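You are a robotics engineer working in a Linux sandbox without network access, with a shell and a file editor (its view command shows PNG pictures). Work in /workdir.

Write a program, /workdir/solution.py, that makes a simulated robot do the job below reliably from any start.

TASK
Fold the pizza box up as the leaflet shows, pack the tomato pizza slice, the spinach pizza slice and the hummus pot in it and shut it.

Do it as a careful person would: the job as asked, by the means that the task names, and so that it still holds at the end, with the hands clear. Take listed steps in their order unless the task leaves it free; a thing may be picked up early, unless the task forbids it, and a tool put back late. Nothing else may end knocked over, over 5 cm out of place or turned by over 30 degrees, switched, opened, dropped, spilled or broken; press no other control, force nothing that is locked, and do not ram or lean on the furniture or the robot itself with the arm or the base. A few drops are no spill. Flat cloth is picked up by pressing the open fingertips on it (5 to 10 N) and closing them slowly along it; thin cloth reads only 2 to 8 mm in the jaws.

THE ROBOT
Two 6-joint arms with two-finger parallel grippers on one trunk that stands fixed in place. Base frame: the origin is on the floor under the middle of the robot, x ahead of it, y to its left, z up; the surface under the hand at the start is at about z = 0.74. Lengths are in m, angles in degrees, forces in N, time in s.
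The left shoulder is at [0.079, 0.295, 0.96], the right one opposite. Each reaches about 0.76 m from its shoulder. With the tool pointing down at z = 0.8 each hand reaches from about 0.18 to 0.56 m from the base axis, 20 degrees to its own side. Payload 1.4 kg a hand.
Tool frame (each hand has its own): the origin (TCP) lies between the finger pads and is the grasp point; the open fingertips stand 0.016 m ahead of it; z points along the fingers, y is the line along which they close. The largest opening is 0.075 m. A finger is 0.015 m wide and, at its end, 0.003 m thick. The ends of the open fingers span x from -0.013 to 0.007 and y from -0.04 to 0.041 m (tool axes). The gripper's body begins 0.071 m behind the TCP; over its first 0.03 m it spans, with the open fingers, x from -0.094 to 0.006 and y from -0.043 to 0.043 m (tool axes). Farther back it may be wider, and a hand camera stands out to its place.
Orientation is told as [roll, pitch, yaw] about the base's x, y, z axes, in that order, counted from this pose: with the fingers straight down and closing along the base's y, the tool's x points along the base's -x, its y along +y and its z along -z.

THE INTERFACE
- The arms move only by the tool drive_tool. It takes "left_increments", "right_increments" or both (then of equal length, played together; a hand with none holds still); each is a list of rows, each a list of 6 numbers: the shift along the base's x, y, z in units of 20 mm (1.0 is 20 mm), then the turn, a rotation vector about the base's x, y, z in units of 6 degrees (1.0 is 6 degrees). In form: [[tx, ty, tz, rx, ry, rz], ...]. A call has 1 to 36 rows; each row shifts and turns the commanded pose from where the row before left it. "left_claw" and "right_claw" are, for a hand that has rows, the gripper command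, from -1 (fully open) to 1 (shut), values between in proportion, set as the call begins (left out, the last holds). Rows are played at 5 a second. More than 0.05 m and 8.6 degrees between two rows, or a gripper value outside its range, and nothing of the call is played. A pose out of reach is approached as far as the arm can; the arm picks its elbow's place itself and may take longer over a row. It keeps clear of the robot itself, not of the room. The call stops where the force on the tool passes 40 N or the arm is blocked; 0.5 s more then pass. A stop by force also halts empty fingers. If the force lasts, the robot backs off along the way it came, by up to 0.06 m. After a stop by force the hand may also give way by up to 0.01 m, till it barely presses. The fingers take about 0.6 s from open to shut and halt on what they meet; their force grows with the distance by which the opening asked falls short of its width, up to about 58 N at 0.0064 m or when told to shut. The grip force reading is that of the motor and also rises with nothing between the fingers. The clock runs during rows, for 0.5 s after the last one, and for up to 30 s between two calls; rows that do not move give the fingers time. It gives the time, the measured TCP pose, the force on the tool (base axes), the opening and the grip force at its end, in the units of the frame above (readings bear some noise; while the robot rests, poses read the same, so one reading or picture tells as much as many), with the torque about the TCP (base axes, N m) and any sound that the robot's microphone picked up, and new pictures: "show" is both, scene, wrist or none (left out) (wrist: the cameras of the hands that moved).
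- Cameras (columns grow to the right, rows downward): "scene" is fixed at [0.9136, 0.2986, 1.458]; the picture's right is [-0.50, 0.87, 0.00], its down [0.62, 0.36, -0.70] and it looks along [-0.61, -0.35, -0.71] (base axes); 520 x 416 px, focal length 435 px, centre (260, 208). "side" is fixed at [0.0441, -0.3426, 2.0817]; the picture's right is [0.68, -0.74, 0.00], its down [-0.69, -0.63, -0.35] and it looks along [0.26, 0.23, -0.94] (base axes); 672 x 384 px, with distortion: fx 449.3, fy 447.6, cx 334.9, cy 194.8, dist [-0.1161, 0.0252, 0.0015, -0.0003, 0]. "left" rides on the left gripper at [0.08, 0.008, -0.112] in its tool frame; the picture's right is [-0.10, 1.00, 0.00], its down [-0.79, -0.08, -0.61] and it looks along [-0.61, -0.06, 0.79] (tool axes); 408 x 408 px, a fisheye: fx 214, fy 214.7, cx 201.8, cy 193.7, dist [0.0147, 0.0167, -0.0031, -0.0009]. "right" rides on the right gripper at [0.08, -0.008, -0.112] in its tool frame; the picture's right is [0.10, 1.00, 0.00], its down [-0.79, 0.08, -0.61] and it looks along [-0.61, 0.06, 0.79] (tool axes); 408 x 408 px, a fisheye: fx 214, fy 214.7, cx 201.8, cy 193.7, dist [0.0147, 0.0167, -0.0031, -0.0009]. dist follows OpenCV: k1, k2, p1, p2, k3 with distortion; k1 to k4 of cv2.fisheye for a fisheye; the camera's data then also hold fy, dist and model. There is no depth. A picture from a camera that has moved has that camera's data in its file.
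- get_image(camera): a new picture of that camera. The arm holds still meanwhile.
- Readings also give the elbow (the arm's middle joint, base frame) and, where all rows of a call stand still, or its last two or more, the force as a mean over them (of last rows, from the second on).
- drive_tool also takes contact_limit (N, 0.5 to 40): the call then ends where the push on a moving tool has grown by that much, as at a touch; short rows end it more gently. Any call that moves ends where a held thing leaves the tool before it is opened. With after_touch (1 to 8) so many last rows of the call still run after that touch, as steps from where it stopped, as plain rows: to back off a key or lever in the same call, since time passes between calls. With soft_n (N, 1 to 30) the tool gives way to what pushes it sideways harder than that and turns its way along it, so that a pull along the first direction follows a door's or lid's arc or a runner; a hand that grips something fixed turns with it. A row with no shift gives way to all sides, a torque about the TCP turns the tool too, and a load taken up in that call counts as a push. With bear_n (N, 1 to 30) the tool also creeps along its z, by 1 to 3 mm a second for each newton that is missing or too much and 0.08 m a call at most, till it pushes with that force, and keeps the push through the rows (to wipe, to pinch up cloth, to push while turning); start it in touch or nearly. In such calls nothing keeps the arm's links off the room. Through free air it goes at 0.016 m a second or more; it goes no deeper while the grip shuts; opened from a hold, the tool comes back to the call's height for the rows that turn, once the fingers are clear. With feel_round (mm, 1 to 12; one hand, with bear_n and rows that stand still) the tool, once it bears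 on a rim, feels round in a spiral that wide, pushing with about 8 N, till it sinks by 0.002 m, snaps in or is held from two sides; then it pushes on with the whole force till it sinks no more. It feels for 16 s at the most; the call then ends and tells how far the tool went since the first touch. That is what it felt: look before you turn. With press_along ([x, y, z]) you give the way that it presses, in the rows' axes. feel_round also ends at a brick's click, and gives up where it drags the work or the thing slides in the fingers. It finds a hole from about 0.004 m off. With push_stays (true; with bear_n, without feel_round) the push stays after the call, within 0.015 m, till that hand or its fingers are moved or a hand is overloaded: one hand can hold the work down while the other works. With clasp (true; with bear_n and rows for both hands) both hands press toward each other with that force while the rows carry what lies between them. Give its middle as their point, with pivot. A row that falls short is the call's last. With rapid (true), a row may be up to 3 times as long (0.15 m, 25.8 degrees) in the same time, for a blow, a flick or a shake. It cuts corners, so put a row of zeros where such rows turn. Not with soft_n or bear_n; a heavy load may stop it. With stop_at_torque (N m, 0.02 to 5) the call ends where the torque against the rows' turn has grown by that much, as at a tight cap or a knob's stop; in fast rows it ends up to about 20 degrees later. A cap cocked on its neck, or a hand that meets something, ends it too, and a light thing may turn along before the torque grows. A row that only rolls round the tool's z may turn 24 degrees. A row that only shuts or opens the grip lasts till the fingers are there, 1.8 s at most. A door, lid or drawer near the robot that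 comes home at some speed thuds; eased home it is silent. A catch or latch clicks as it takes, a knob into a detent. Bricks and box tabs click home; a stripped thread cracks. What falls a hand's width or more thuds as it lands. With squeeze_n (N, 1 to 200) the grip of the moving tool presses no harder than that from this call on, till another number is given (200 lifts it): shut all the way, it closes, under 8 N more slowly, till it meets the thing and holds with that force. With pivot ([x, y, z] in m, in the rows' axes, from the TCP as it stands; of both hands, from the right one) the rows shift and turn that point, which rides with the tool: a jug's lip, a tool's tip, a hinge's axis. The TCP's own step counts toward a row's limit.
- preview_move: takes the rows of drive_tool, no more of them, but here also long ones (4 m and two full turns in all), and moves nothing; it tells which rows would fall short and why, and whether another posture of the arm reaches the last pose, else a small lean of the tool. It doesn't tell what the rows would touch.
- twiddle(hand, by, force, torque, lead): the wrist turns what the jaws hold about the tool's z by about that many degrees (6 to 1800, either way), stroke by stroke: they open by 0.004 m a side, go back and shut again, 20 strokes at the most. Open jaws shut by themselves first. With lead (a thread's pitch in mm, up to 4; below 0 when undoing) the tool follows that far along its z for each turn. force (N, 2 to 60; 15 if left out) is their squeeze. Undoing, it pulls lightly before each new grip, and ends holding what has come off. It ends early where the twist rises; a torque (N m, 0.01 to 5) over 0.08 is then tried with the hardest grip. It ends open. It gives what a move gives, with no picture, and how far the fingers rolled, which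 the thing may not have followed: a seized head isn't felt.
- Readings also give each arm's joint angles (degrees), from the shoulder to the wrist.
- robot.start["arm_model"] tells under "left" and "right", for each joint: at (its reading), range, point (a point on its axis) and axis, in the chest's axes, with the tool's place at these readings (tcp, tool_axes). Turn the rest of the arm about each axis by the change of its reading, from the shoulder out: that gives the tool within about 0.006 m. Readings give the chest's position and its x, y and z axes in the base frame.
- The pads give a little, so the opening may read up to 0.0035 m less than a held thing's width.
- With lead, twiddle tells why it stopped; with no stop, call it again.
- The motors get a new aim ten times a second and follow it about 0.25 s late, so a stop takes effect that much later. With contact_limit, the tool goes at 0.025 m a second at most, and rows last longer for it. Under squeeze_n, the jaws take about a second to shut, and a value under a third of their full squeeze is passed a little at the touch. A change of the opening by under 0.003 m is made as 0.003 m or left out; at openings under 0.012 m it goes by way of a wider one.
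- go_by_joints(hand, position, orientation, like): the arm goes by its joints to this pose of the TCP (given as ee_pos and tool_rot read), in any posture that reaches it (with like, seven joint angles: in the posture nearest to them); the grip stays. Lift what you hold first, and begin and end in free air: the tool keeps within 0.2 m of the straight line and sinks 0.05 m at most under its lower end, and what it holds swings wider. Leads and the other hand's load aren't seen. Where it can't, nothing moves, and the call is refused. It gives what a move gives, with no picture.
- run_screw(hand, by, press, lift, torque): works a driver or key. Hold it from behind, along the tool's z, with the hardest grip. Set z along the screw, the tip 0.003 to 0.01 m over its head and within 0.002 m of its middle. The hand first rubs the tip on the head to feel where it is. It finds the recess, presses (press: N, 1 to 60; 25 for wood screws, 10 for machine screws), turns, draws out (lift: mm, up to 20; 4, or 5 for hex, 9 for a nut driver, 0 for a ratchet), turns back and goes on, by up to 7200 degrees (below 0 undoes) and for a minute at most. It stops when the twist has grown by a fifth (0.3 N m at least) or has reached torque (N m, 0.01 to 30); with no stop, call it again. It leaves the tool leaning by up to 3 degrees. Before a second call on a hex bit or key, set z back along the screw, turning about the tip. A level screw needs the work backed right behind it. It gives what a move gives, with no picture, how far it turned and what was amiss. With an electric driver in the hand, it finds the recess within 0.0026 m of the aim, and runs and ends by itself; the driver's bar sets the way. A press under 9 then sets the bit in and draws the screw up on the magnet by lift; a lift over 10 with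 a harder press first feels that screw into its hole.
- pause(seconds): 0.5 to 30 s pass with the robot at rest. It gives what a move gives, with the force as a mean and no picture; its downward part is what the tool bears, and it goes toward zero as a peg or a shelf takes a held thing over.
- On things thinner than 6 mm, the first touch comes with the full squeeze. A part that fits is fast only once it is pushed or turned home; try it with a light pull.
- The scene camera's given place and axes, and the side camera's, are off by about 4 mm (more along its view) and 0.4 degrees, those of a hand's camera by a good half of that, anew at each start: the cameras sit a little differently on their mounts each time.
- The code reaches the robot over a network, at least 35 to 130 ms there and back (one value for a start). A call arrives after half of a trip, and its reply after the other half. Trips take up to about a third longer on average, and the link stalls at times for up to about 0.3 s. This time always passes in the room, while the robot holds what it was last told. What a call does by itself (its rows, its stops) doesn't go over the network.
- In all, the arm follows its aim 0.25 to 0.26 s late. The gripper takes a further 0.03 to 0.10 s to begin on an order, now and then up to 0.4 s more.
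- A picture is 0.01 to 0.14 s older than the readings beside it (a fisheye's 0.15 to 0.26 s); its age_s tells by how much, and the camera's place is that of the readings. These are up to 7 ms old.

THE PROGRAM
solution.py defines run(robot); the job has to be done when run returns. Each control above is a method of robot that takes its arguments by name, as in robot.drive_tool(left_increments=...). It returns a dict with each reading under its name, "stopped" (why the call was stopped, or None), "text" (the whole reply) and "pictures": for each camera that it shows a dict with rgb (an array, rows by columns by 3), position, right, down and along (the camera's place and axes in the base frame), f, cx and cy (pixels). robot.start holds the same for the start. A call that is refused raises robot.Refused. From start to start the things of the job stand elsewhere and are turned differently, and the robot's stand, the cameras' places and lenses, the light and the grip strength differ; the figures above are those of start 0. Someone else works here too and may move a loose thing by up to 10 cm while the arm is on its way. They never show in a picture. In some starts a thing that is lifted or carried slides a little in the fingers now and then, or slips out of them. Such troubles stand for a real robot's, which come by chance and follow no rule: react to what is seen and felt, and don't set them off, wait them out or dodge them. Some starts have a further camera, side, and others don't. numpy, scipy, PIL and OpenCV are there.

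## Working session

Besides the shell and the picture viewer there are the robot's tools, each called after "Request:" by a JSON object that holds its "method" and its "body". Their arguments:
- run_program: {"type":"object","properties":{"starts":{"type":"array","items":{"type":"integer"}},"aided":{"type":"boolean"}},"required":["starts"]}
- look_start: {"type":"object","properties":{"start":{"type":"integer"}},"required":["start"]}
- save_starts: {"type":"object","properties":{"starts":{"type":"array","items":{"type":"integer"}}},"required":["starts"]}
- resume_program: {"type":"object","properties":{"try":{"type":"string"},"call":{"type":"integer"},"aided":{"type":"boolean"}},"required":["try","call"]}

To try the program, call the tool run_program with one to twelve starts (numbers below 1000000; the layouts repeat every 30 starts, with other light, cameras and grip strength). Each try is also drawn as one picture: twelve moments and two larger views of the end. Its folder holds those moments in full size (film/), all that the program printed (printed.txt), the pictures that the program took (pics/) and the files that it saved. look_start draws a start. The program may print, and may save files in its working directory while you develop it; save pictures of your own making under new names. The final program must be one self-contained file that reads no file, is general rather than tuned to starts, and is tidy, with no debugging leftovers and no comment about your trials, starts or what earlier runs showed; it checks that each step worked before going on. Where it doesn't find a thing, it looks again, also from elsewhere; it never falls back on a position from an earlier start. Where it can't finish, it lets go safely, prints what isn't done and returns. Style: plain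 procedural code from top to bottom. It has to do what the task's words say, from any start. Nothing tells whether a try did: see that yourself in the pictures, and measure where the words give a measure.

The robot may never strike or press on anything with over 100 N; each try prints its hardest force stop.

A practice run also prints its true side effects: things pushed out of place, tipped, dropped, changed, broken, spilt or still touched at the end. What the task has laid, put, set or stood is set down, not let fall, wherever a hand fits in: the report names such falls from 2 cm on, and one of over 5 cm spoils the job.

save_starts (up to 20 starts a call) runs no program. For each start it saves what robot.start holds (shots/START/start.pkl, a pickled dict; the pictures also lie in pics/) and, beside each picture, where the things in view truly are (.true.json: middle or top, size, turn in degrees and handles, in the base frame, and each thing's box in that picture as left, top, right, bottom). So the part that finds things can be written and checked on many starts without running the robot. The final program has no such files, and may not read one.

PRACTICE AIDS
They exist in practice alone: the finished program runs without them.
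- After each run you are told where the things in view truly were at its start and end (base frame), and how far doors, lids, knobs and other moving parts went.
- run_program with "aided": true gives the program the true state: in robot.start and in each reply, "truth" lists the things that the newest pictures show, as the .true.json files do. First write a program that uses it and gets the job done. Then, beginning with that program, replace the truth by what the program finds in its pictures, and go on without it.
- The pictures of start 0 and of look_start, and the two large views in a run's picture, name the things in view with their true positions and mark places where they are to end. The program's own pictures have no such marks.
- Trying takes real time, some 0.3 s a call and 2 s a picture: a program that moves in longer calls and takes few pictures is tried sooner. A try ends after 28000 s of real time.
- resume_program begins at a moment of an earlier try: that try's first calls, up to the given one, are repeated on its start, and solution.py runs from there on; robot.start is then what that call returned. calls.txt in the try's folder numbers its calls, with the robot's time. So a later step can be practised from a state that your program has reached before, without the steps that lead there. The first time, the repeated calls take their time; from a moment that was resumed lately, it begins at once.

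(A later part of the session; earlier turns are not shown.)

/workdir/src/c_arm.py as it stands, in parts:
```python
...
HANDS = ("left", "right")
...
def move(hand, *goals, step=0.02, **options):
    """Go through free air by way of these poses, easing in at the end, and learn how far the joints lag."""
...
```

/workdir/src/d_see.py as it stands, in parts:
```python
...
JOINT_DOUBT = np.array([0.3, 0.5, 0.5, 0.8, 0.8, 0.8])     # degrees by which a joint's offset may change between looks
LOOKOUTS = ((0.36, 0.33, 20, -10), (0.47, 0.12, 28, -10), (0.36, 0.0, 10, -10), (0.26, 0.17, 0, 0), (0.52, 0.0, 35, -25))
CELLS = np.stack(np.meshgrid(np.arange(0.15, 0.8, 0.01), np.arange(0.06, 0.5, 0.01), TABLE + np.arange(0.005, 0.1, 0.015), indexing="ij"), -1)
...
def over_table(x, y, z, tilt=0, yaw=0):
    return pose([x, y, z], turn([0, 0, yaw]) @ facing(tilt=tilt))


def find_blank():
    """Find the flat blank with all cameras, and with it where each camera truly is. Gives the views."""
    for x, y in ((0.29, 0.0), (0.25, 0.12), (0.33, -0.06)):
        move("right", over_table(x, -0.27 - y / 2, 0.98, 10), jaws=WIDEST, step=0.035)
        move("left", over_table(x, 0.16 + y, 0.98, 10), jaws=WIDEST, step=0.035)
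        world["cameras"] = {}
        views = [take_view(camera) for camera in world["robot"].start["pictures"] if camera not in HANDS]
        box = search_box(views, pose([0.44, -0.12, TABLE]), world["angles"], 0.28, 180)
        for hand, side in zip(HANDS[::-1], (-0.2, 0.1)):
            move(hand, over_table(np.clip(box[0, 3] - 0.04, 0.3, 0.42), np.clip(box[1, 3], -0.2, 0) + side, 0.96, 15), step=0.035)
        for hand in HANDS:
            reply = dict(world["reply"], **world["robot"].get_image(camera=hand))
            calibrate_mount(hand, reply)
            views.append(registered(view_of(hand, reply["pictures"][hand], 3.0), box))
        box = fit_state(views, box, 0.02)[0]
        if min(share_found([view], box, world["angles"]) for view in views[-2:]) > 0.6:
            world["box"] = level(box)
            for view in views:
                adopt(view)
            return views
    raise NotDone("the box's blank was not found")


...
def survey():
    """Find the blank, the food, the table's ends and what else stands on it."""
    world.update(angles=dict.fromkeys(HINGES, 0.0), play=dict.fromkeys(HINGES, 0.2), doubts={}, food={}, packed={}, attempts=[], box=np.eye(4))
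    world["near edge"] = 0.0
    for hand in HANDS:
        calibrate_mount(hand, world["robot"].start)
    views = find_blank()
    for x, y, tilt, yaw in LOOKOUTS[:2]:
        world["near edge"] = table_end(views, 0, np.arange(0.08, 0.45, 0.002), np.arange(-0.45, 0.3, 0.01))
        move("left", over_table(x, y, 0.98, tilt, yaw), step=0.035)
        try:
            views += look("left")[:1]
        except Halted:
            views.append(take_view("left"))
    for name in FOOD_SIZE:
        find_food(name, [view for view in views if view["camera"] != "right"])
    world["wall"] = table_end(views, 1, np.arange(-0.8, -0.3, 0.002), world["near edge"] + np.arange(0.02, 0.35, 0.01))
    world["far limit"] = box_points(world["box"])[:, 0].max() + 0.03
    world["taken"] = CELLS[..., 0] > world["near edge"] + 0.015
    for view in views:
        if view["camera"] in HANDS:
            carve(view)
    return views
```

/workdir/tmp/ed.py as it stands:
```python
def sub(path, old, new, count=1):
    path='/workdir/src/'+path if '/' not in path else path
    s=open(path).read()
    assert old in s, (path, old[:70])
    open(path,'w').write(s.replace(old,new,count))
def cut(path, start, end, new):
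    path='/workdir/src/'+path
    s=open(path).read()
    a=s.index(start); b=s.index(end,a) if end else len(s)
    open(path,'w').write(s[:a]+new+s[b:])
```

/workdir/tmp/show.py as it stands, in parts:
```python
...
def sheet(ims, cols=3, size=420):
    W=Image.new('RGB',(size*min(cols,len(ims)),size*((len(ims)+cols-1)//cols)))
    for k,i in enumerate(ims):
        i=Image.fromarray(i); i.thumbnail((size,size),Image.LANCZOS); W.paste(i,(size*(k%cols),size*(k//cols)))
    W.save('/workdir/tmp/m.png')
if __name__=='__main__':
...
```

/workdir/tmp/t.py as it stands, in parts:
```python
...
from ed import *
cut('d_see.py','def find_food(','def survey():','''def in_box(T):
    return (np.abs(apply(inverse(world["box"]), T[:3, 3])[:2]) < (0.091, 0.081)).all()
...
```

```bash
cd /workdir; python3 - <<'EOF'
import sys; sys.path.insert(0,'/workdir/tmp')
from ed import *
sub('d_see.py','''        for hand, side in zip(HANDS[::-1], (-0.2, 0.1)):
            move(hand, over_table(np.clip(box[0, 3] - 0.04, 0.3, 0.42), np.clip(box[1, 3], -0.2, 0) + side, 0.96, 15), step=0.035)
''','''        x, y = np.clip(box[:2, 3], (0.36, -0.14), (0.45, 0))
        move("right", over_table(x - 0.08, y - 0.19, 0.95, 10), step=0.035)
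        move("left", over_table(x - 0.08, y + 0.08, 0.95, 10), step=0.035)
''')
sub('d_see.py','LOOKOUTS = ((0.36, 0.33, 20, -10), (0.47, 0.12, 28, -10), (0.36, 0.0, 10, -10), (0.26, 0.17, 0, 0), (0.52, 0.0, 35, -25))',
 'LOOKOUTS = ((0.28, 0.15, 8, 0), (0.36, 0.33, 20, -10), (0.47, 0.12, 28, -10), (0.36, 0.0, 10, -10), (0.52, 0.0, 35, -25))')
sub('d_see.py','LOOKOUTS[:2]','LOOKOUTS[:3]')
EOF
grep -n LOOKOUTS src/*.py; sed -n 1,342p src/g_pack.py
```

```text
src/d_see.py:7:LOOKOUTS = ((0.28, 0.15, 8, 0), (0.36, 0.33, 20, -10), (0.47, 0.12, 28, -10), (0.36, 0.0, 10, -10), (0.52, 0.0, 35, -25))
src/d_see.py:245:    for x, y, tilt, yaw in LOOKOUTS[:3]:
src/g_pack.py:53:    for x, y, tilt, yaw in LOOKOUTS:
from f_fold import *


# ---------------------------------------------------------------- packing the food

PAD = (0, 0, 7)                                        # mm: the point between the pads that takes the middle of a piece
HOME = mm(380, 130, 740)                               # where the left hand picks things up most easily
PLACES = {TOMATO: (-27, -37), SPINACH: (-27, 29), POT: (53, -4)}
BAYS = {TOMATO: ((-88, -77), (32, -6)), SPINACH: ((-88, -20), (32, 69)), POT: ((20, -77), (88, 69)), "all": ((-88, -77), (88, 69))}


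def width(name):
    return FOOD_SIZE[name][0] * 1000


def foot(name, T, spin=0.0):
    """The frame under the middle of a piece; x runs along a slice."""
    return T @ pose([0, 0, -FOOD_SIZE[name][2]], turn([0, 0, 90 + spin]))


def foot_like(name, frame):
    """The frame under a piece as it was last seen, turned as nearly like this one as its shape allows."""
    spin = heading(frame) - heading(foot(name, world["food"][name]))
    return foot(name, world["food"][name], spin if name == POT else 180 * np.round(spin / 180))


def holding(frame, tilt, z=0.0):
    return spot((0, 0, 10 + z), facing(tilt=tilt), PAD, frame)


def leeway(hand, T, jaws, things, elbow=BENT):
    """How much room a pose leaves: mm from other things and the trunk, and degrees in the joints, also a little higher."""
    points = apply(T, hand_points(jaws))
    room = min(clearance(things, points) - 4, 1000 * (points[points[:, 2] < 0.88, 0].min(initial=1) - TRUNK))
    for height in (0, 60):
        room = room if room < 0 else min(room, joint_room(hand, raised(T, height), elbow) - 3)
    return room


def choose_grip(name, T, things):
    """The best way to take a piece that lies so, and to set it into the box: its leeway, frame and tilt."""
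    place = world["box"] @ pose(mm(*PLACES[name], 2.6))
    tilts = [tilt for tilt in ((23, 27, 31) if name == POT else range(0, 36, 7))
             if leeway("left", holding(place, tilt), 0, cKDTree([[0, 0, 0]]), STRETCHED) > 0]
    grips = [(leeway("left", holding(foot(name, T, spin), tilt), width(name) + 18, things), foot(name, T, spin), tilt)
             for spin in range(0, 360, 15 if name == POT else 180) for tilt in tilts]
    return max(grips, key=lambda grip: grip[0] if grip[0] < 0 else 20 + min(grip[0], 14) - abs(grip[2] - 10) / 5, default=(-90, T, 0))


def seek(name):
    """Look for a piece of food from one place after another."""
    world["food"].pop(name, None)
    for x, y, tilt, yaw in LOOKOUTS:
        approach("left", over_table(x, y, 0.98, tilt, yaw), jaws=WIDEST, squeeze_n=200)
        views = [take_view(camera) for camera in ("left", *world["cameras"])]
        if find_food(name, views):
            carve(views[0])
            return
    raise NotDone(f"the {name} was not found")


def see_food(name, hand, reach=0.13):
    """Find a piece anew from where the hand is, and the hand's height with it. Gives whether it lies where it was thought to."""
    before, view = world["food"][name], take_view(hand)
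    if not any(find_food(name, [view], before, r) for r in sorted({reach, 0.13})):
        seek(name)
        return False
    rise = rise_of(view, name, world["food"][name])
    print(f"rise {rise:.1f}")
    if abs(rise) > 3:
        correct(hand, raised(true_pose(hand), -rise), true_joints(hand))
        view["pose"] = raised(view["pose"], -rise)
        find_food(name, [view], world["food"][name], 0.032)
    carve(view)
    now = world["food"][name]
    return np.linalg.norm((now - before)[:2, 3]) < 0.02 and (name == POT or abs(now[:3, 0] @ before[:3, 0]) > cosd(15))


def touch_down(hand, T, press):
    """Lower the tool from close above till it bears lightly. Gives by how many mm it stays above the pose."""
    move(hand, T, step=0.005, push=(0, 0, 0))
    high = (true_pose(hand) - T)[2, 3] * 1000
    for _ in range(4):
        follow(hand, [raised(T, high - z) for z in (1, 2, 2, 2)], (0, 0, -press))
        before, high = high, (true_pose(hand) - T)[2, 3] * 1000
        if before - high < 3:
            break
    print(f"touch {high:.1f} after {_ + 1}")
    return high


def way_in(name, things):
    """The first stretch of the shortest clear way over the table to where a piece can be picked up, or None."""
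    T = world["food"][name]
    steps = np.array(list(product(range(-30, 7), range(-12, 25), [0])))
    shifts, start = steps * 0.0125, np.abs(steps).sum(1).argmin()
    places = T[:3, 3] + shifts
    room = things.query(food_rim(name, T)[::2] + shifts[:, None], distance_upper_bound=0.03)[0].min(1) * 1000
    free = (room > min(4, room[start] - 1)) & (places[:, 0] > min(world["near edge"] + 0.05, T[0, 3] - 0.001))
    toll = np.where(free, 4 - 3 * ramp(room, 3, 20), 1e6)
    links = cKDTree(shifts).sparse_distance_matrix(cKDTree(shifts), 0.029).multiply(toll)
    costs, previous = dijkstra(links, indices=start, return_predecessors=True)
    ends = (costs < 2) & (costs > 0) & (steps % 2 == 0).all(1) & (np.linalg.norm(places - world["left"]["points"][1], axis=1) < 0.68)
    for k in sorted(np.where(ends)[0], key=lambda k: costs[k]):
        if choose_grip(name, pose(shifts[k]) @ T, things)[0] > 5:
            most = 0.08 if name == POT else 0.04
            while np.linalg.norm(shifts[previous[k]]) > 0.8 * most:
                k = previous[k]
            return shifts[k] * min(1, most / np.linalg.norm(shifts[k]))
    return None


def touching(name, along, axes, z=0):
    """The pose with the shut fingertips over a piece, a little way (mm) from its middle."""
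    return spot(along + (0, 0, z), axes, (7 * (axes[2, 0] < -0.1), 0, 16), pose(world["food"][name][:3, 3]))


def choose_touch(name, way, things):
    """The hand, the place on a piece and the tool's axes with which to draw it along this way."""
    T, best, chosen = world["food"][name], -np.inf, None
    for hand, along, tilt, swing, spin in product(HANDS, (0, 12, -12) if name == POT else (0, 18, -18, 36, -36), range(10, 51, 8),
                                                  (0, 20, -20), (0, 45, -45, 90, -90)):
        bearing = np.degrees(np.arctan2(*(T[:2, 3] - world[hand]["points"][0, :2])[::-1]))
        axes = turn([0, 0, bearing + swing]) @ facing(tilt=tilt) @ turn([0, 0, spin])
        ease = -abs(along) / 12 - tilt / 20 - abs(swing) / 20 - abs(spin) / 45 - 3 * (hand == "right")
        rating = ease + 12
        for share in (0, 0.5, 1):
            if rating > best:
                room = leeway(hand, pose(share * way) @ touching(name, along * T[:3, 1], axes), 0, things, STRETCHED - 6 * share)
                rating = min(rating, ease + room / 2 - 30 * (room < 0))
        if rating > best:
            best, chosen = rating, (hand, along * T[:3, 1], axes)
    print(f"touch rating {best:.1f} {chosen[:2]} z {chosen[2][:, 2].round(2).tolist()} x {chosen[2][:, 0].round(2).tolist()}")
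    return chosen


def draw_in(name):
    """Slide a piece, under the lightly pressing fingertips, toward where it can be picked up."""
    things, follows = obstacles(name), 0.94 if name == POT else 0.66
    way = way_in(name, things)
    way = (0.02 * unit((HOME - world["food"][name][:3, 3]) * [1, 1, 0]) if way is None else way) / follows
    hand, along, axes = choose_touch(name, way, things)
    park(OTHER[hand])
    approach(hand, touching(name, along, axes, 60), 105 if hand == "left" else 200, jaws=0, squeeze_n=200)
    if see_food(name, hand):
        move(hand, touching(name, along, axes, 14))
        settle(hand, touching(name, along, axes, 14), 3)
        if touch_down(hand, touching(name, along, axes), 3) < 12:
            T = true_pose(hand)
            follow(hand, between(T, pose(way) @ T, 0.003), 1.5 * unit(way) @ world["box"][:3, :3] - [0, 0, 3], fade=1)
            world["food"][name] = pose((true_pose(hand) - T)[:3, 3] * [follows, follows, 0]) @ world["food"][name]
        print(f"dragged {way * 1000} tip {apply(true_pose(hand), mm(7, 0, 16)) * 1000} true {DEV['things'].get(name, {}).get('centre')}")
        let_up(hand, 80)
        see_food(name, hand)
    park("right")


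def pick(name, frame, tilt):
    """Take a piece by its sides. Gives its pose in the frame under the fingers, or None."""
    approach("left", holding(frame, tilt, 60), jaws=width(name) + 18, squeeze_n=200)
    for z, reach in ((32, 0.13), (27, 0.024)):
        if not see_food(name, "left", reach):
            return None
        frame = foot_like(name, frame)
        move("left", holding(frame, tilt, z), step=0.01)
        settle("left", holding(frame, tilt, z), 1.5)
    for astray in (0.0035 if name == POT else 0.008, 0.007 if name == POT else 0.014):
        high = touch_down("left", holding(frame, tilt), 1.5)
        if high > 9:
            break
        correct("left", raised(true_pose("left"), -high), true_joints("left"))
        find_food(name, [take_view("left")], world["food"][name], 0.024)
        frame = foot_like(name, frame)
        off = (frame[:3, 3] - apply(true_pose("left"), mm(*PAD))) @ frame[:3, :3]
        peek("left", f"high {high:.1f} off {off[:2] * 1000}")
        if abs(off[0]) < astray and abs(off[1]) < astray + 0.003:
            if shut_on(name):
                return pose([off[0], 0, 0]) @ inverse(frame) @ world["food"][name]
            break
        move("left", raised(true_pose("left"), 9), holding(frame, tilt, 9), step=0.006)
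        settle("left", holding(frame, tilt, 9))
    stay("left", 3, jaws=width(name) + 18, squeeze_n=200)
    move("left", lifted(true_pose("left"), 60))
    if high > 9:
        draw_in(name)
    return None


def holds(name):
    return -12 < opening("left") - width(name) < 3


def shut_on(name):
    for _ in range(3):
        if opening("left") > width(name) + 1:
            stay("left", 6, jaws=0, squeeze_n=5 if name == POT else 3.5)
    peek("left", "shut")
    return holds(name)


def place_for(name):
    """Where in the box a piece goes: its usual place, or a little farther from what is packed already."""
    outline = apply(inverse(foot(name, pose())), food_rim(name, pose()))[:, :2] * 1000
    outline = np.vstack([outline, [(x, side * (width(name) / 2 + 8)) for x in (-8, 8) for side in (-1, 1)]])
    shifts = np.stack(np.meshgrid(*[np.arange(-6.0, 7)] * 2), -1).reshape(-1, 2)
    points = (shifts + PLACES[name])[:, None] + outline
    others = np.vstack([[1, 1, 0]] + [food_rim(other, T) for other, T in world["packed"].items()])[:, :2] * 1000
    room = np.min([cKDTree(others).query(points)[0], 86 - np.abs(points[..., 0]), 73 - np.abs(points[..., 1] + 3)], 0).min(1)
    return shifts[np.argmax(np.minimum(room, 6) - 0.15 * np.linalg.norm(shifts, axis=1))] + PLACES[name]


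def lower(T):
    """Lower the left hand in stages till it, or what it holds, bears. Gives by how many mm it stays above the pose."""
    for z in (22, 7):
        move("left", raised(T, z), step=0.008)
        if (true_pose("left") - T)[2, 3] * 1000 > z + 7:
            return (true_pose("left") - T)[2, 3] * 1000
        settle("left", raised(T, z), 1.2)
    return touch_down("left", T, 1.5)


def set_down(name, T):
    """Lower the held piece and let go, unless it comes to rest too high. Gives by how many mm it did."""
    high = lower(T)
    peek("left", f"set {high:.1f}")
    if high < 11:
        stay("left", 4, jaws=width(name) + 7, squeeze_n=200)
    move("left", raised(true_pose("left"), 65 - high), step=0.012)
    return high


def carry(name, goal):
    """Take the held piece to a pose, no higher than the things on the way require."""
    things, load = obstacles(name), np.vstack([hand_points(60), RING * 0.055 + mm(*TIP), RING * 0.03 + mm(*TIP)])
    for height in (66, 100, 130):
        ends = lifted(true_pose("left"), height), lifted(goal, height)
        if clearance(things, np.vstack([apply(T, load) for T in between(*ends, 0.015, 10)])) > 9:
            break
    move("left", *ends, goal, step=0.015)


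def put(name, tilt, seat):
    """Lay the held piece in the box; if it then lies too far along, take it as before and set it right. Gives whether it lies there."""
    def under():
        return world["box"] @ pose(mm(*place, 2.6) - [seat[0, 3], 0, 0])

    place = place_for(name)
    carry(name, holding(under(), tilt, 62))
    views = look("left")
    frame = true_pose("left") @ inverse(holding(pose(), tilt))
    T, score = search_food(views[:1], name, frame @ seat, 0.024, 0)
    print("in hand", (inverse(frame) @ T)[:2, 3] * 1000, round(score, 2), "was", round(seat[0, 3] * 1000, 1), "to", place)
    if score > 0.45 and abs((inverse(frame) @ T)[1, 3]) < 0.005:
        seat[0, 3] = (inverse(frame) @ T)[0, 3]
    for tries_left in range(4, -1, -1):
        if not holds(name):
            return False
        high = set_down(name, holding(under(), tilt))
        if high >= 11:
            seat[0, 3] += np.sign(place[0]) * (0.007 if high > 28 else -0.005)
            continue
        world["food"][name] = under() @ seat
        review()
        astray = world["packed"].get(name, pose())[:2, 3] * 1000 - place
        if name not in world["packed"] or abs(astray[0]) < 4 + 3 * lies_well(name) or abs(astray[1]) > 8 or not tries_left:
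            return True
        approach("left", holding(under(), tilt, 62), jaws=width(name) + 10, squeeze_n=200)
        look("left")
        world["food"][name] = world["box"] @ world["packed"].pop(name)
        if lower(holding(under(), tilt)) < 7:
            shut_on(name)
        move("left", raised(true_pose("left"), 22), step=0.008)
        seat[0, 3] += astray[0] / 1000
    return False


def fetch(name):
    """Bring a piece within reach, pick it up and lay it in the box; put it back if that fails with the piece in hand."""
    picks = 0
    for _ in range(12):
        rating, frame, tilt = choose_grip(name, world["food"][name], obstacles(name))
        print("grip", round(rating, 1), frame[:2, 3] * 1000, round(heading(frame)), tilt)
        picks = (picks + 1) * (rating > 0 and picks < 3)
        seat = pick(name, frame, tilt) if picks else draw_in(name)
        if seat is not None:
            back = true_pose("left")
            try:
                return put(name, tilt, seat)
            finally:
                if holds(name):
                    carry(name, raised(back, 40))
                    set_down(name, back)
    return False


def review():
    """See how the pieces lie in the box."""
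    approach("left", spot((-10, 0, 110), facing(tilt=12)), jaws=WIDEST, squeeze_n=200)
    views = look("left")
    for name in PLACES:
        T = world["box"] @ world["packed"].pop(name) if name in world["packed"] else world["food"].get(name)
        if T is not None and in_box(T):
            world["food"].pop(name, None)
            if any(find_food(name, views, T, reach) for reach in (0.024, 0.1)) and in_box(world["food"][name]):
                world["packed"][name] = inverse(world["box"]) @ world["food"].pop(name)
                print(name[0], world["packed"][name][:2, 3] * 1000, round(heading(world["packed"][name])))


def lies_well(name):
    """Whether a piece is in the box, and leaves room for the pieces to come and for the lid's wings and flap."""
    if name not in world["packed"]:
        return False
    low, high = BAYS["all" if len(world["packed"]) == len(PLACES) else name]
    rim = food_rim(name, world["packed"][name])[:, :2] * 1000
    return (rim > low).all() and (rim < high).all()


def hindrance(name):
    """Nothing for a piece that can be picked up where it lies; the more, the farther off another is, or if it is hemmed in."""
    if name not in world["food"] or choose_grip(name, world["food"][name], obstacles(name))[0] > 0:
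        return 0.0
    return np.linalg.norm(world["food"][name][:3, 3] - HOME) + (way_in(name, obstacles(name)) is None)


def unpacked():
    return [name for name in PLACES if not lies_well(name)]


def pack_next():
    """Pack the missing piece that is easiest to get at."""
    place_box("pack")
    park("right")
    name = min(unpacked(), key=lambda name: world["attempts"].count(name) // 2 + hindrance(name))
    world["attempts"].append(name)
    if name in world["packed"]:
        world["food"][name] = world["box"] @ world["packed"].pop(name)
    if name not in world["food"]:
        seek(name)
    if not fetch(name):
        seek(name)
        review()
    return not unpacked()
```

```bash
cd /workdir && wc -l src/*.py && cat tmp/all.txt && cat src/f_fold.py
```

```text
   162 src/a_geom.py
   406 src/b_track.py
   349 src/c_arm.py
   260 src/d_see.py
   243 src/dev.py
   166 src/e_place.py
   411 src/f_fold.py
   342 src/g_pack.py
   110 src/h_shut.py
    54 src/i_main.py
  2503 total
try:
    survey()
    for step in (raise_near_side, raise_far_side, fold_ears, fold_front, raise_lid_parts, stand_back):
        until_done(step, step.__name__, 4)
    until_done(pack_next, "pack", 8)
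    print(food_truth())
    until_done(shut_lid, "lid", 3)
    print("ALL DONE", food_truth())
except NotDone as e:
    print("NOT DONE", e)
clear_hands()
from e_place import *


# ---------------------------------------------------------------- folding the box

SIDES, WINGS = ("near side", "far side"), ("far wing", "near wing")
EARS = ("far back ear", "near back ear", "near front ear", "far front ear")
LATCHED = {"top": 82.0, "inner": 97.0, **dict.fromkeys(("front", *SIDES, *EARS[2:]), 89.5)}
STARTED = 9                                            # degrees from which a finger can push a panel up by its edge


def ray(angle):
    return np.array([cosd(angle), sind(angle)])


def sprung_back(angle):
    return max(0.0, 0.64 * (angle - 17))


def crease_frame(name, along):
    """In the box's frame: x runs out over the flat panel and y along its crease. Also the panel's length and width (mm)."""
    _, point, axis, outline = PANELS[name]
    C = pose(point + np.abs(axis) * along / 1000, np.stack([np.cross([0, 0, 1.0], axis), -axis, [0, 0, 1]], 1))
    length, width = np.ptp(outline @ C[:2, :2], axis=0) * 1000
    return C, length - 2.8 * (name == "inner"), width


def first_lift(name, along, inside):
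    """Start a flat panel: pinch it from so many mm inside its crease to its edge, and roll the hand over the inner finger."""
    C, length, _ = crease_frame(name, along)
    axes = turn(2.3 * C[:3, 1]) @ facing(90 * abs(C[0, 0]))
    inner, wide = -np.sign(axes[:, 1] @ C[:3, 0]), length + 13
    trail = []

    def at(z, jaws=wide):
        return spot(apply(C, mm(-inside, 0, z + 1.3)) * 1000, axes, (0, inner * jaws / 2, 16))

    approach("right", at(25), jaws=wide, squeeze_n=200)
    look("right")
    if (world["box"] @ C)[0, 3] < world["near edge"] + 0.01:
        raise Halted("the crease is not over the table")
    move("right", at(8), step=0.01)
    settle("right", at(8))
    world["play"][name] = 3.0
    move("right", at(0), step=0.003, push=(0, 0, 0))
    follow("right", [at(0)] * 3, (0, 0, -12))
    follow("right", [at(0, wide - 11 * min(1, k / 4)) for k in range(7)], (0, 0, -12), jaws=0, squeeze_n=9)
    T = true_pose("right")
    follow("right", [T] * 4, (0, 0, -24))
    follow("right", [T] * 2, (0, 0, -24), jaws=0, squeeze_n=17)
    T = inverse(world["box"]) @ true_pose("right")
    print(f"pinched {opening('right') - length:.1f}, inner finger at", (apply(inverse(C) @ T, mm(0, inner * opening("right") / 2, 16)) * 1000).round(1))
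    pivot, angle = apply(T, mm(0, inner * opening("right") / 2, 16)) * 1000, 0
    while angle < 42 and opening("right") > 0.6 * length:
        finger = (0, inner * opening("right") / 2, 16)
        follow("right", [spot(pivot, turn(-C[:3, 1] * (angle + k)) @ T[:3, :3], finger) for k in (2, 4, 6)],
               (0, 0, -24 + 0.3 * max(0, angle - 12)), finger)
        angle += 6
        trail.append(round(opening("right") - length, 1))
    print("rolled", trail)
    world["angles"][name] += sprung_back(angle - 6 * (opening("right") < 0.6 * length))
    world["play"][name] = 1.0
    T = true_pose("right")
    follow("right", [T] * 3 + [raised(T, z) for z in (2, 4, 6)], jaws=opening("right") + 8, squeeze_n=200)
    play("right", [world["right"]["command"]] * 2, WIDEST)
    move("right", T @ pose([0, 0, -0.045]), at(70))


def start_panel(name, along, stage):
    for inside in (5, 7.5, 3):
        if world["angles"][name] < STARTED:
            place_box(stage)
            park("left")
            first_lift(name, along, inside)


def sweep(name, along, axes, top):
    """With the outer finger, push a started panel over to an angle from which it springs back to where it belongs."""
    C, length, width = crease_frame(name, along)
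    finger = (7 * (abs(axes[2, 0]) > 0.1), np.sign(axes[:, 1] @ C[:3, 0]) * WIDEST / 2, 16)
    axes, start, bias = turn(4 * C[:3, 1]) @ axes, world["angles"][name], 0.0
    edge = length * ray(start) + 1.3 * ray(start - 90)
    lap = min(14.0, edge[1])                           # how far the fingertip reaches down past the edge
    grip = min(3.8, 1.5 + 2.5 * cosd(start))

    def at(out, up):
        return spot(apply(C, mm(out + bias, 0, up)) * 1000, axes, finger)

    def here():
        return apply(inverse(C), where("right", finger) / 1000)[::2] * 1000 - [bias, 0]

    def state():
        """The panel's angle as the fingertip tells it, and how far from the crease that bears on it."""
        out, up = here()
        if out > 1.3:
            return np.degrees(np.arctan2(up + lap, out) + 1.3 / length), np.clip(up if out < 8 else length, length - lap - 6, length - lap)
        return np.degrees(np.arctan2(up, out) + 1.3 / np.hypot(out, up)), np.hypot(out, up)

    def place(angle, lever):
        return 1.3 * ray(angle - 90) + (length * ray(angle) - [0, lap] if angle < 90 else lever * ray(angle))

    def force(angle, lever, extra):
        moment = 0.88 * width * ramp(angle - start, -4, 17 + 0.56 * start) + 150 * (name in SIDES) * ramp(angle, 133, 142)
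        if angle >= 90:
            return (moment / lever + extra) * ray(angle + 90) - ray(angle) * np.clip(1 + 0.4 * (lever - length + 10), 0.5, 3)
        inward = max(moment / length / max(sind(angle), 0.85), grip * (angle < 60)) + extra * max(sind(angle), 0.65)
        return np.array([-1, np.clip(((moment / length + extra) / inward - sind(angle)) / max(cosd(angle), 0.5), -0.3, 0.3)]) * inward

    def go(places, forces, fade):
        follow("right", [at(*p) for p in places], np.array(forces) @ C[:3, [0, 2]].T, finger, fade=fade)

    touch = edge - [0, lap]
    approach("right", at(edge[0] + 9, 70), jaws=WIDEST, squeeze_n=200)
    look("right")
    move("right", at(*touch + [9, 1]), step=0.01)
    settle("right", at(*touch + [9, 0]), 2)
    expect(name, start, 90)
    go([touch + [max(0, 9 - 3 * k), 0] for k in range(8)], [(-grip * ramp(k, 2, 5), 0) for k in range(8)], 1)
    if start < 35:
        correct("right", raised(true_pose("right"), max(0, -here()[1])), true_joints("right"))
        bias = np.clip(here()[0] - edge[0], -6, 3)
    extra, checks = 0.8, [70, 115] * (name in WINGS)
    for _ in range(40):
        if checks and (state()[0] > checks[0] or extra > 3):
            track(**{name: state()[0]})
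            look("right", shift=0.005)
            checks, bias = checks[1:], 0.0
            print("felt", state())
            expect(name, start, 90)
        angle, lever = state()
        if angle > top - 2 or extra > 4.4:
            break
        step = np.clip(0.6 * (top - angle), 4, 11)
        angles = angle + step * np.array([0.33, 0.67, 1])
        go([place(a, lever) for a in angles], [force(a, lever, extra) for a in angles], 2)
        DEV['peek'] and peek("right", f"felt {state()[0]:.0f} here {here()} extra {extra:.1f}", finger)
        extra = np.clip(0.95 * extra + 0.07 * (0.8 * step - state()[0] + angle), -2, 4.5)
    angle, lever = state()
    print(f"swept to {angle:.0f} lever {lever:.0f} extra {extra:.1f}")
    angles = np.linspace(angle, max(sprung_back(angle) - 2, 60), 7)[1:]
    go([place(a, lever) for a in angles], [force(a, lever, 0) * share for a, share in zip(angles, np.linspace(0.6, 0, 6))], 1)
    (out, up), bias = place(angles[-1], lever), 0.0
    move("right", at(out + 12, up + 6), at(out + 14, 90), step=0.01)
    expect(name, sprung_back(angle), 25)


def raise_side(name, stage, lifts, hold, tilt):
    for panel in lifts:
        start_panel(panel, 0, stage)
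    if STARTED <= world["angles"][name] < 84:
        place_box(stage)
        approach("right", spot((-110 if "near" in name else 110, -100, 110), facing(90, 28)))
        press_down("left", *hold, facing(0, -35, tilt), 25)
        sweep(name, -35, facing(90, 28), 155 if world["angles"][name] < 60 else 162)
        for end in ("front", "back"):
            expect(name.replace("side", end + " ear"), -20, 25)
        look("right")
        let_up("left")
    return world["angles"][name] >= 84 and min(world["angles"][panel] for panel in lifts) >= STARTED


def raise_near_side():
    return raise_side("near side", "start", ["near side"], (0, 60), 12)


def raise_far_side():
    return raise_side("far side", "sides", ["far side", "inner"], (-45, 50), 0)


def twist_ear(name):
    """Pinch an ear from above and turn it in about its crease."""
    out, ahead = 1 if "far" in name else -1, 1 if "front" in name else -1
    lever, side = 44 if out > 0 else 33, PANELS[name][0]

    def at(angle, z, aside=0.0):
        way = ahead * (90 + out * angle)
        return spot((out * (91.5 + aside) + lever * cosd(way), ahead * 78.3 + lever * sind(way), z), facing(way - 180 * (out > 0)))

    start = next((a for a in np.arange(max(world["angles"][name], -25), 90, 3) if joint_room("right", at(a, 60)) > 4), 90)
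    aside = 36 * cosd(world["angles"][side]) + lever * sind(start - world["angles"][name]) / max(cosd(start), 0.5)
    approach("right", at(start, 68, aside), jaws=50, squeeze_n=200)
    look("right")
    move("right", at(start, 32, aside), step=0.01)
    settle("right", at(start, 31, aside), 2)
    expect(name, start, 90)
    follow("right", [at(start, 31, aside * share) for share in (1, 1, 1, 0.7, 0.4, 0, 0)], jaws=0, squeeze_n=16)
    for a, b in ((start, 110), (110, 162), (162, 92)):
        follow("right", [at(angle, 31) for angle in np.linspace(a, b, int(abs(b - a) / 7) + 2)[1:]])
    follow("right", [at(92, 31)] * 3, jaws=20, squeeze_n=200)
    move("right", at(92, 100))
    expect(name, 84, 25)
    look("right", shift=0.005)


def fold_ears():
    place_box("ears")
    approach("right", spot((0, -130, 120), facing(45)))
    press_down("left", 55, 172, facing(0, -42), 16)
    for name in EARS:
        if world["angles"][name] < 74:
            twist_ear(name)
    approach("right", spot((-10, -35, 110), facing(0, 17)))
    let_up("left")
    world["angles"].update(inner=10.0, top=-2.0)
    return min(world["angles"][name] for name in EARS) >= 74


def wall_top(angle):
    """Where the front wall's upper crease is (v, z) at this angle of the wall."""
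    return np.array([81.5, 1.3]) + 49.1 * ray(angle)


def front_bend():
    """How far the inner wall is turned over against the front wall."""
    return world["angles"]["top"] + world["angles"]["inner"]


def expect_front(wall, bend):
    for name, angle in (("front", wall), ("top", bend / 2), ("inner", bend / 2)):
        expect(name, angle, 20)


def scoop():
    """Get the fingertips under the inner wall's edge and lift the whole front of the blank."""
    def at(v, z):
        return spot((-10, v, z), facing(0, -30))

    approach("left", at(196, 30), jaws=0, squeeze_n=200)
    look("left")
    move("left", at(196, 5), step=0.008)
    settle("left", at(196, 3), 2)
    expect_front(38, 22)
    for way in ([(196, 3, 0, 0), (183, 2.5, -1, 0), (179, 15, -1.5, 0), (174, 29, -2, 0), (168, 39.5, -2.3, 0)],
                [(168, 39.5, -2, 0), (152, 56, -2.5, 0), (130, 70, -2.5, 0), (105, 79, -2.5, -0.5), (85, 81, -2.5, -1)]):
        extra = np.zeros(3)
        for rows in stretches(way, 4):
            extra = steer("left", [at(*row[:2]) for row in rows], np.c_[np.zeros(4), rows[:, 2:]], extra=extra)
    follow("left", [at(*row) for row in np.linspace((95, 84), (150, 100), 5)])
    move("left", spot((-30, 120, 125), facing(0, -5, 15)))
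    look("left", "right")


def prebend(short):
    """Clamp the inner wall and the wall's top, so many mm short of the front wall, and bend them over against that."""
    def at(wall, slope, back=0):
        return spot((-10 - 0.27 * back, *(wall_top(wall) + (short + back) * ray(slope))), facing(0, slope - 90, 15))

    def now():
        return world["angles"]["front"], world["angles"]["front"] + front_bend()

    approach("left", at(*now(), 70), jaws=36, squeeze_n=200)
    look("left")
    wall, slope = now()
    move("left", at(wall, slope), step=0.01)
    settle("left", at(wall, slope))
    expect_front(23, 70)
    peek("left", "in")
    follow("left", [at(wall, slope)] * 5, jaws=0)
    peek("left", "clamped")
    way = [(wall, slope, 2), (0.6 * wall, 0.6 * slope + 40, 6), (0.25 * wall, 100, 9), (2, 112, 11), (2, 117, 12), (12, 108, 3), (27, 98, -1)]
    for rows in stretches(way, 5):
        if where("left")[2] < wall_top(wall)[1] + short + 16:
            follow("left", [at(*row[:2]) for row in rows], [(0, *(row[2] * ray(row[0] - 90))) for row in rows])
            peek("left", f"{rows[-1, :2]}")
    stay("left", 3, jaws=36)
    move("left", true_pose("left") @ pose([0, 0, -0.07]), spot((-30, 120, 125), facing(0, -5, 15)))
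    look("left", "right")


def roll():
    """With the outer finger, stand the front wall up; with the other, turn the inner wall down and squeeze it home."""
    def at(v, z, lean, jaws):
        return spot((-10, v, z), facing(0, -lean, 15), (0, jaws / 2, 16))

    def behind(wall):
        return wall_top(wall) - 11 * ray(wall) + (1.3 + 8 * sind(max(0, 50 - wall))) * ray(wall - 90)

    def astride(bend):
        """One fingertip behind the standing wall, the other on the inner wall: place, lean, opening and the push needed."""
        v, z = wall_top(88) + 6.8 * ray(88 + min(0.72 * bend, 92)) + 33 * ray(88 + bend) + 1.3 * ray(bend)
        low, load = min(z, np.interp(bend, [60, 110], [38, 33])), ramp(bend - bent, 0, 55)
        return 85, low, np.degrees(np.arctan2(z - low, 85 - v)), np.hypot(z - low, 85 - v), 3.2 * load - 4.4, -6 * load

    start, bent = world["angles"]["front"], min(front_bend(), 85)
    first = astride(max(bent - 12, 50))
    approach("left", at(*behind(start) + [55, 58], 40, WIDEST), jaws=WIDEST, squeeze_n=200)
    look("left")
    move("left", at(*behind(start) + [10, -2], 40, WIDEST), step=0.01)
    expect_front(50, 95)
    way = [(*behind(start) + [10, -2], 40, WIDEST, 0, 0)]
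    way += [(*behind(wall), np.interp(wall, [start, 88], [40, first[2]]), WIDEST, *ray(wall + 90) * np.interp(wall, [start, 75, 88], [0.5, 4, 4.4]))
            for wall in np.linspace(start, 88, 6)[1:]]
    way += [(*first[:3], jaws, *first[4:]) for jaws in np.linspace(WIDEST, first[3], 4)[1:]]
    way += [astride(bend) for bend in np.linspace(max(bent - 12, 50), 128, 6)[1:]] + [(85, z, 0, 36, -1, -7) for z in (20, 11, 10)]
    extra = np.zeros(3)
    for rows in stretches(way, 4):
        finger = (0, rows[-1, 3] / 2, 16)
        extra = 0.7 * steer("left", [at(*row[:4]) for row in rows], np.c_[np.zeros(4), rows[:, 4:]], finger, extra, 0.35, jaws=rows[-1, 3])
        peek("left", f"{rows[-1, :4].round()}", finger)
        if where("left", finger)[2] > rows[-1, 1] + 16:
            break
    height = where("left")[2]
    for squeeze in (15, 26, 36, 46, 58):
        if height < 25 and opening("left") > 11:
            follow("left", [spot((-10, 76, height), facing(tilt=15))] * 6, jaws=0, squeeze_n=squeeze)
            peek("left", f"squeeze {squeeze}")
    home = height < 25 and 5 < opening("left") < 11
    for squeeze in (26, 20, 15, 11) if home else ():
        follow("left", [spot((-10, 77, where("left")[2]), facing(tilt=15))] * 5, (0, 0, -13), jaws=0, squeeze_n=squeeze)
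        peek("left", f"ease {squeeze}")
    stay("left", 4, jaws=36 if home else WIDEST, squeeze_n=200)
    move("left", raised(true_pose("left"), 75) @ pose([0, 0, -0.015]))
    return home


def seat():
    """Press the front wall's top down so that the tabs go into their slots."""
    def at(z):
        return spot((0, 78, z), facing(-90, -8))

    approach("left", at(95), jaws=60, squeeze_n=200)
    look("left")
    move("left", at(61), step=0.01)
    settle("left", at(60))
    move("left", at(54), step=0.003, push=(0, 0, 0))
    for press in (7, 14, 21):
        follow("left", [at(53)] * 4, (0, 0, -press))
        peek("left", f"press {press}")
    let_up("left", 110)
    look("left")


def fold_front():
    if front_bend() < 165:
        place_box("front")
        approach("left", spot((0, 190, 110), facing(0, -30)))
        press_down("right", -10, -35, facing(0, 17), 22)
        if world["angles"]["front"] < 15:
            scoop()
        short = 3.5
        for _ in range(3):
            before = front_bend()
            if before < 58 and world["angles"]["front"] + before > 30:
                prebend(short)
                short += 3 if front_bend() < before + 10 else -2.5
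        world["heard"] = ""
        if front_bend() >= 50 and roll():
            world["angles"].update(LATCHED)
            world["doubts"] = {}
        else:
            look("left", "right")
        let_up("right")
    if front_bend() >= 165:
        park("right")
        seat()
    if world["heard"].count("click") >= 2:
        world["angles"].update(LATCHED)
        world["play"].update(dict.fromkeys(LATCHED, 0.05))
    return front_bend() >= 165 and world["heard"].count("click") >= 2


def raise_lid_parts():
    for name, along, stage in (("near wing", -220, "near wing"), ("far wing", -220, "lid"), ("flap", 0, "lid")):
        start_panel(name, along, stage)
    place_box("lid")
    approach("right", spot((60, -260, 110), facing(90, 12)))
    press_down("left", 0, -58, facing(0, -20), 26)
    for name, pull in zip(WINGS, (2.5, -2.5)):
        if STARTED <= world["angles"][name] < 84:
            brace("left", (pull, 0, -26))
            sweep(name, -187, facing(90, 12), 165)
            look("right", shift=0.004)
    if STARTED <= world["angles"]["flap"] < 32:
        brace("left", (0, -2, -26))
        sweep("flap", 0, facing(), 100)
        look("right", shift=0.004)
    let_up("left")
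    return min(world["angles"][name] for name in WINGS) >= 84 and world["angles"]["flap"] >= 32


def raise_back():
    """Take the lid by its flap and swing it up, taut, so that the back wall folds; then bend the flap in."""
    crease = (0, 0, 30)

    def at(angle, lean, back=0):
        return spot((-20, -81.5 - 202.7 * cosd(angle), 1.3 + 202.7 * sind(angle)), facing(0, lean, 30), (0, 0, 30 + back))

    start = world["angles"]["back"] + 0.76 * world["angles"]["lid"]
    lean = np.interp(start, [0, 45], [15, -5])
    approach("right", at(start, lean, 80), 105 + 3 * start, jaws=66, squeeze_n=200)
    look("right")
    move("right", at(start, lean, 2), step=0.01)
    settle("right", at(start, lean, 1), 2)
    follow("right", [at(start, lean)] * 8, jaws=0, squeeze_n=30)
    for name, angle in (("back", 40), ("lid", 2), ("flap", 45)):
        expect(name, angle, 15)
    way = [(start, lean, 4, 0)] + [row for row in [(20, 8, 4, 0.6), (45, -2, 4, 0.9), (70, -12, 4, 1)] if row[0] > start + 5]
    for rows in stretches(way + [(97, -22, 4, 1.2), (97, -22, 4, 1.2), (70, -28, 2, 0), (48, -52, 2, -1), (48, -25, 1, -0.5), (48, -5, 0, 0)], 9):
        if opening("right") > 1.2:
            follow("right", [at(*row[:2]) for row in rows], [(0, *(pull * ray(180 - a) + lift * ray(90 - a))) for a, _, pull, lift in rows], crease)
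    stay("right", 3, jaws=60, squeeze_n=200)
    move("right", true_pose("right") @ pose([0, 0, -0.06]))
    look("right")


def stand_back():
    place_box("lid")
    press_down("left", 0, -10, facing(0, -27, 8), 18)
    raise_back()
    let_up("left")
    return world["angles"]["back"] >= 28
```

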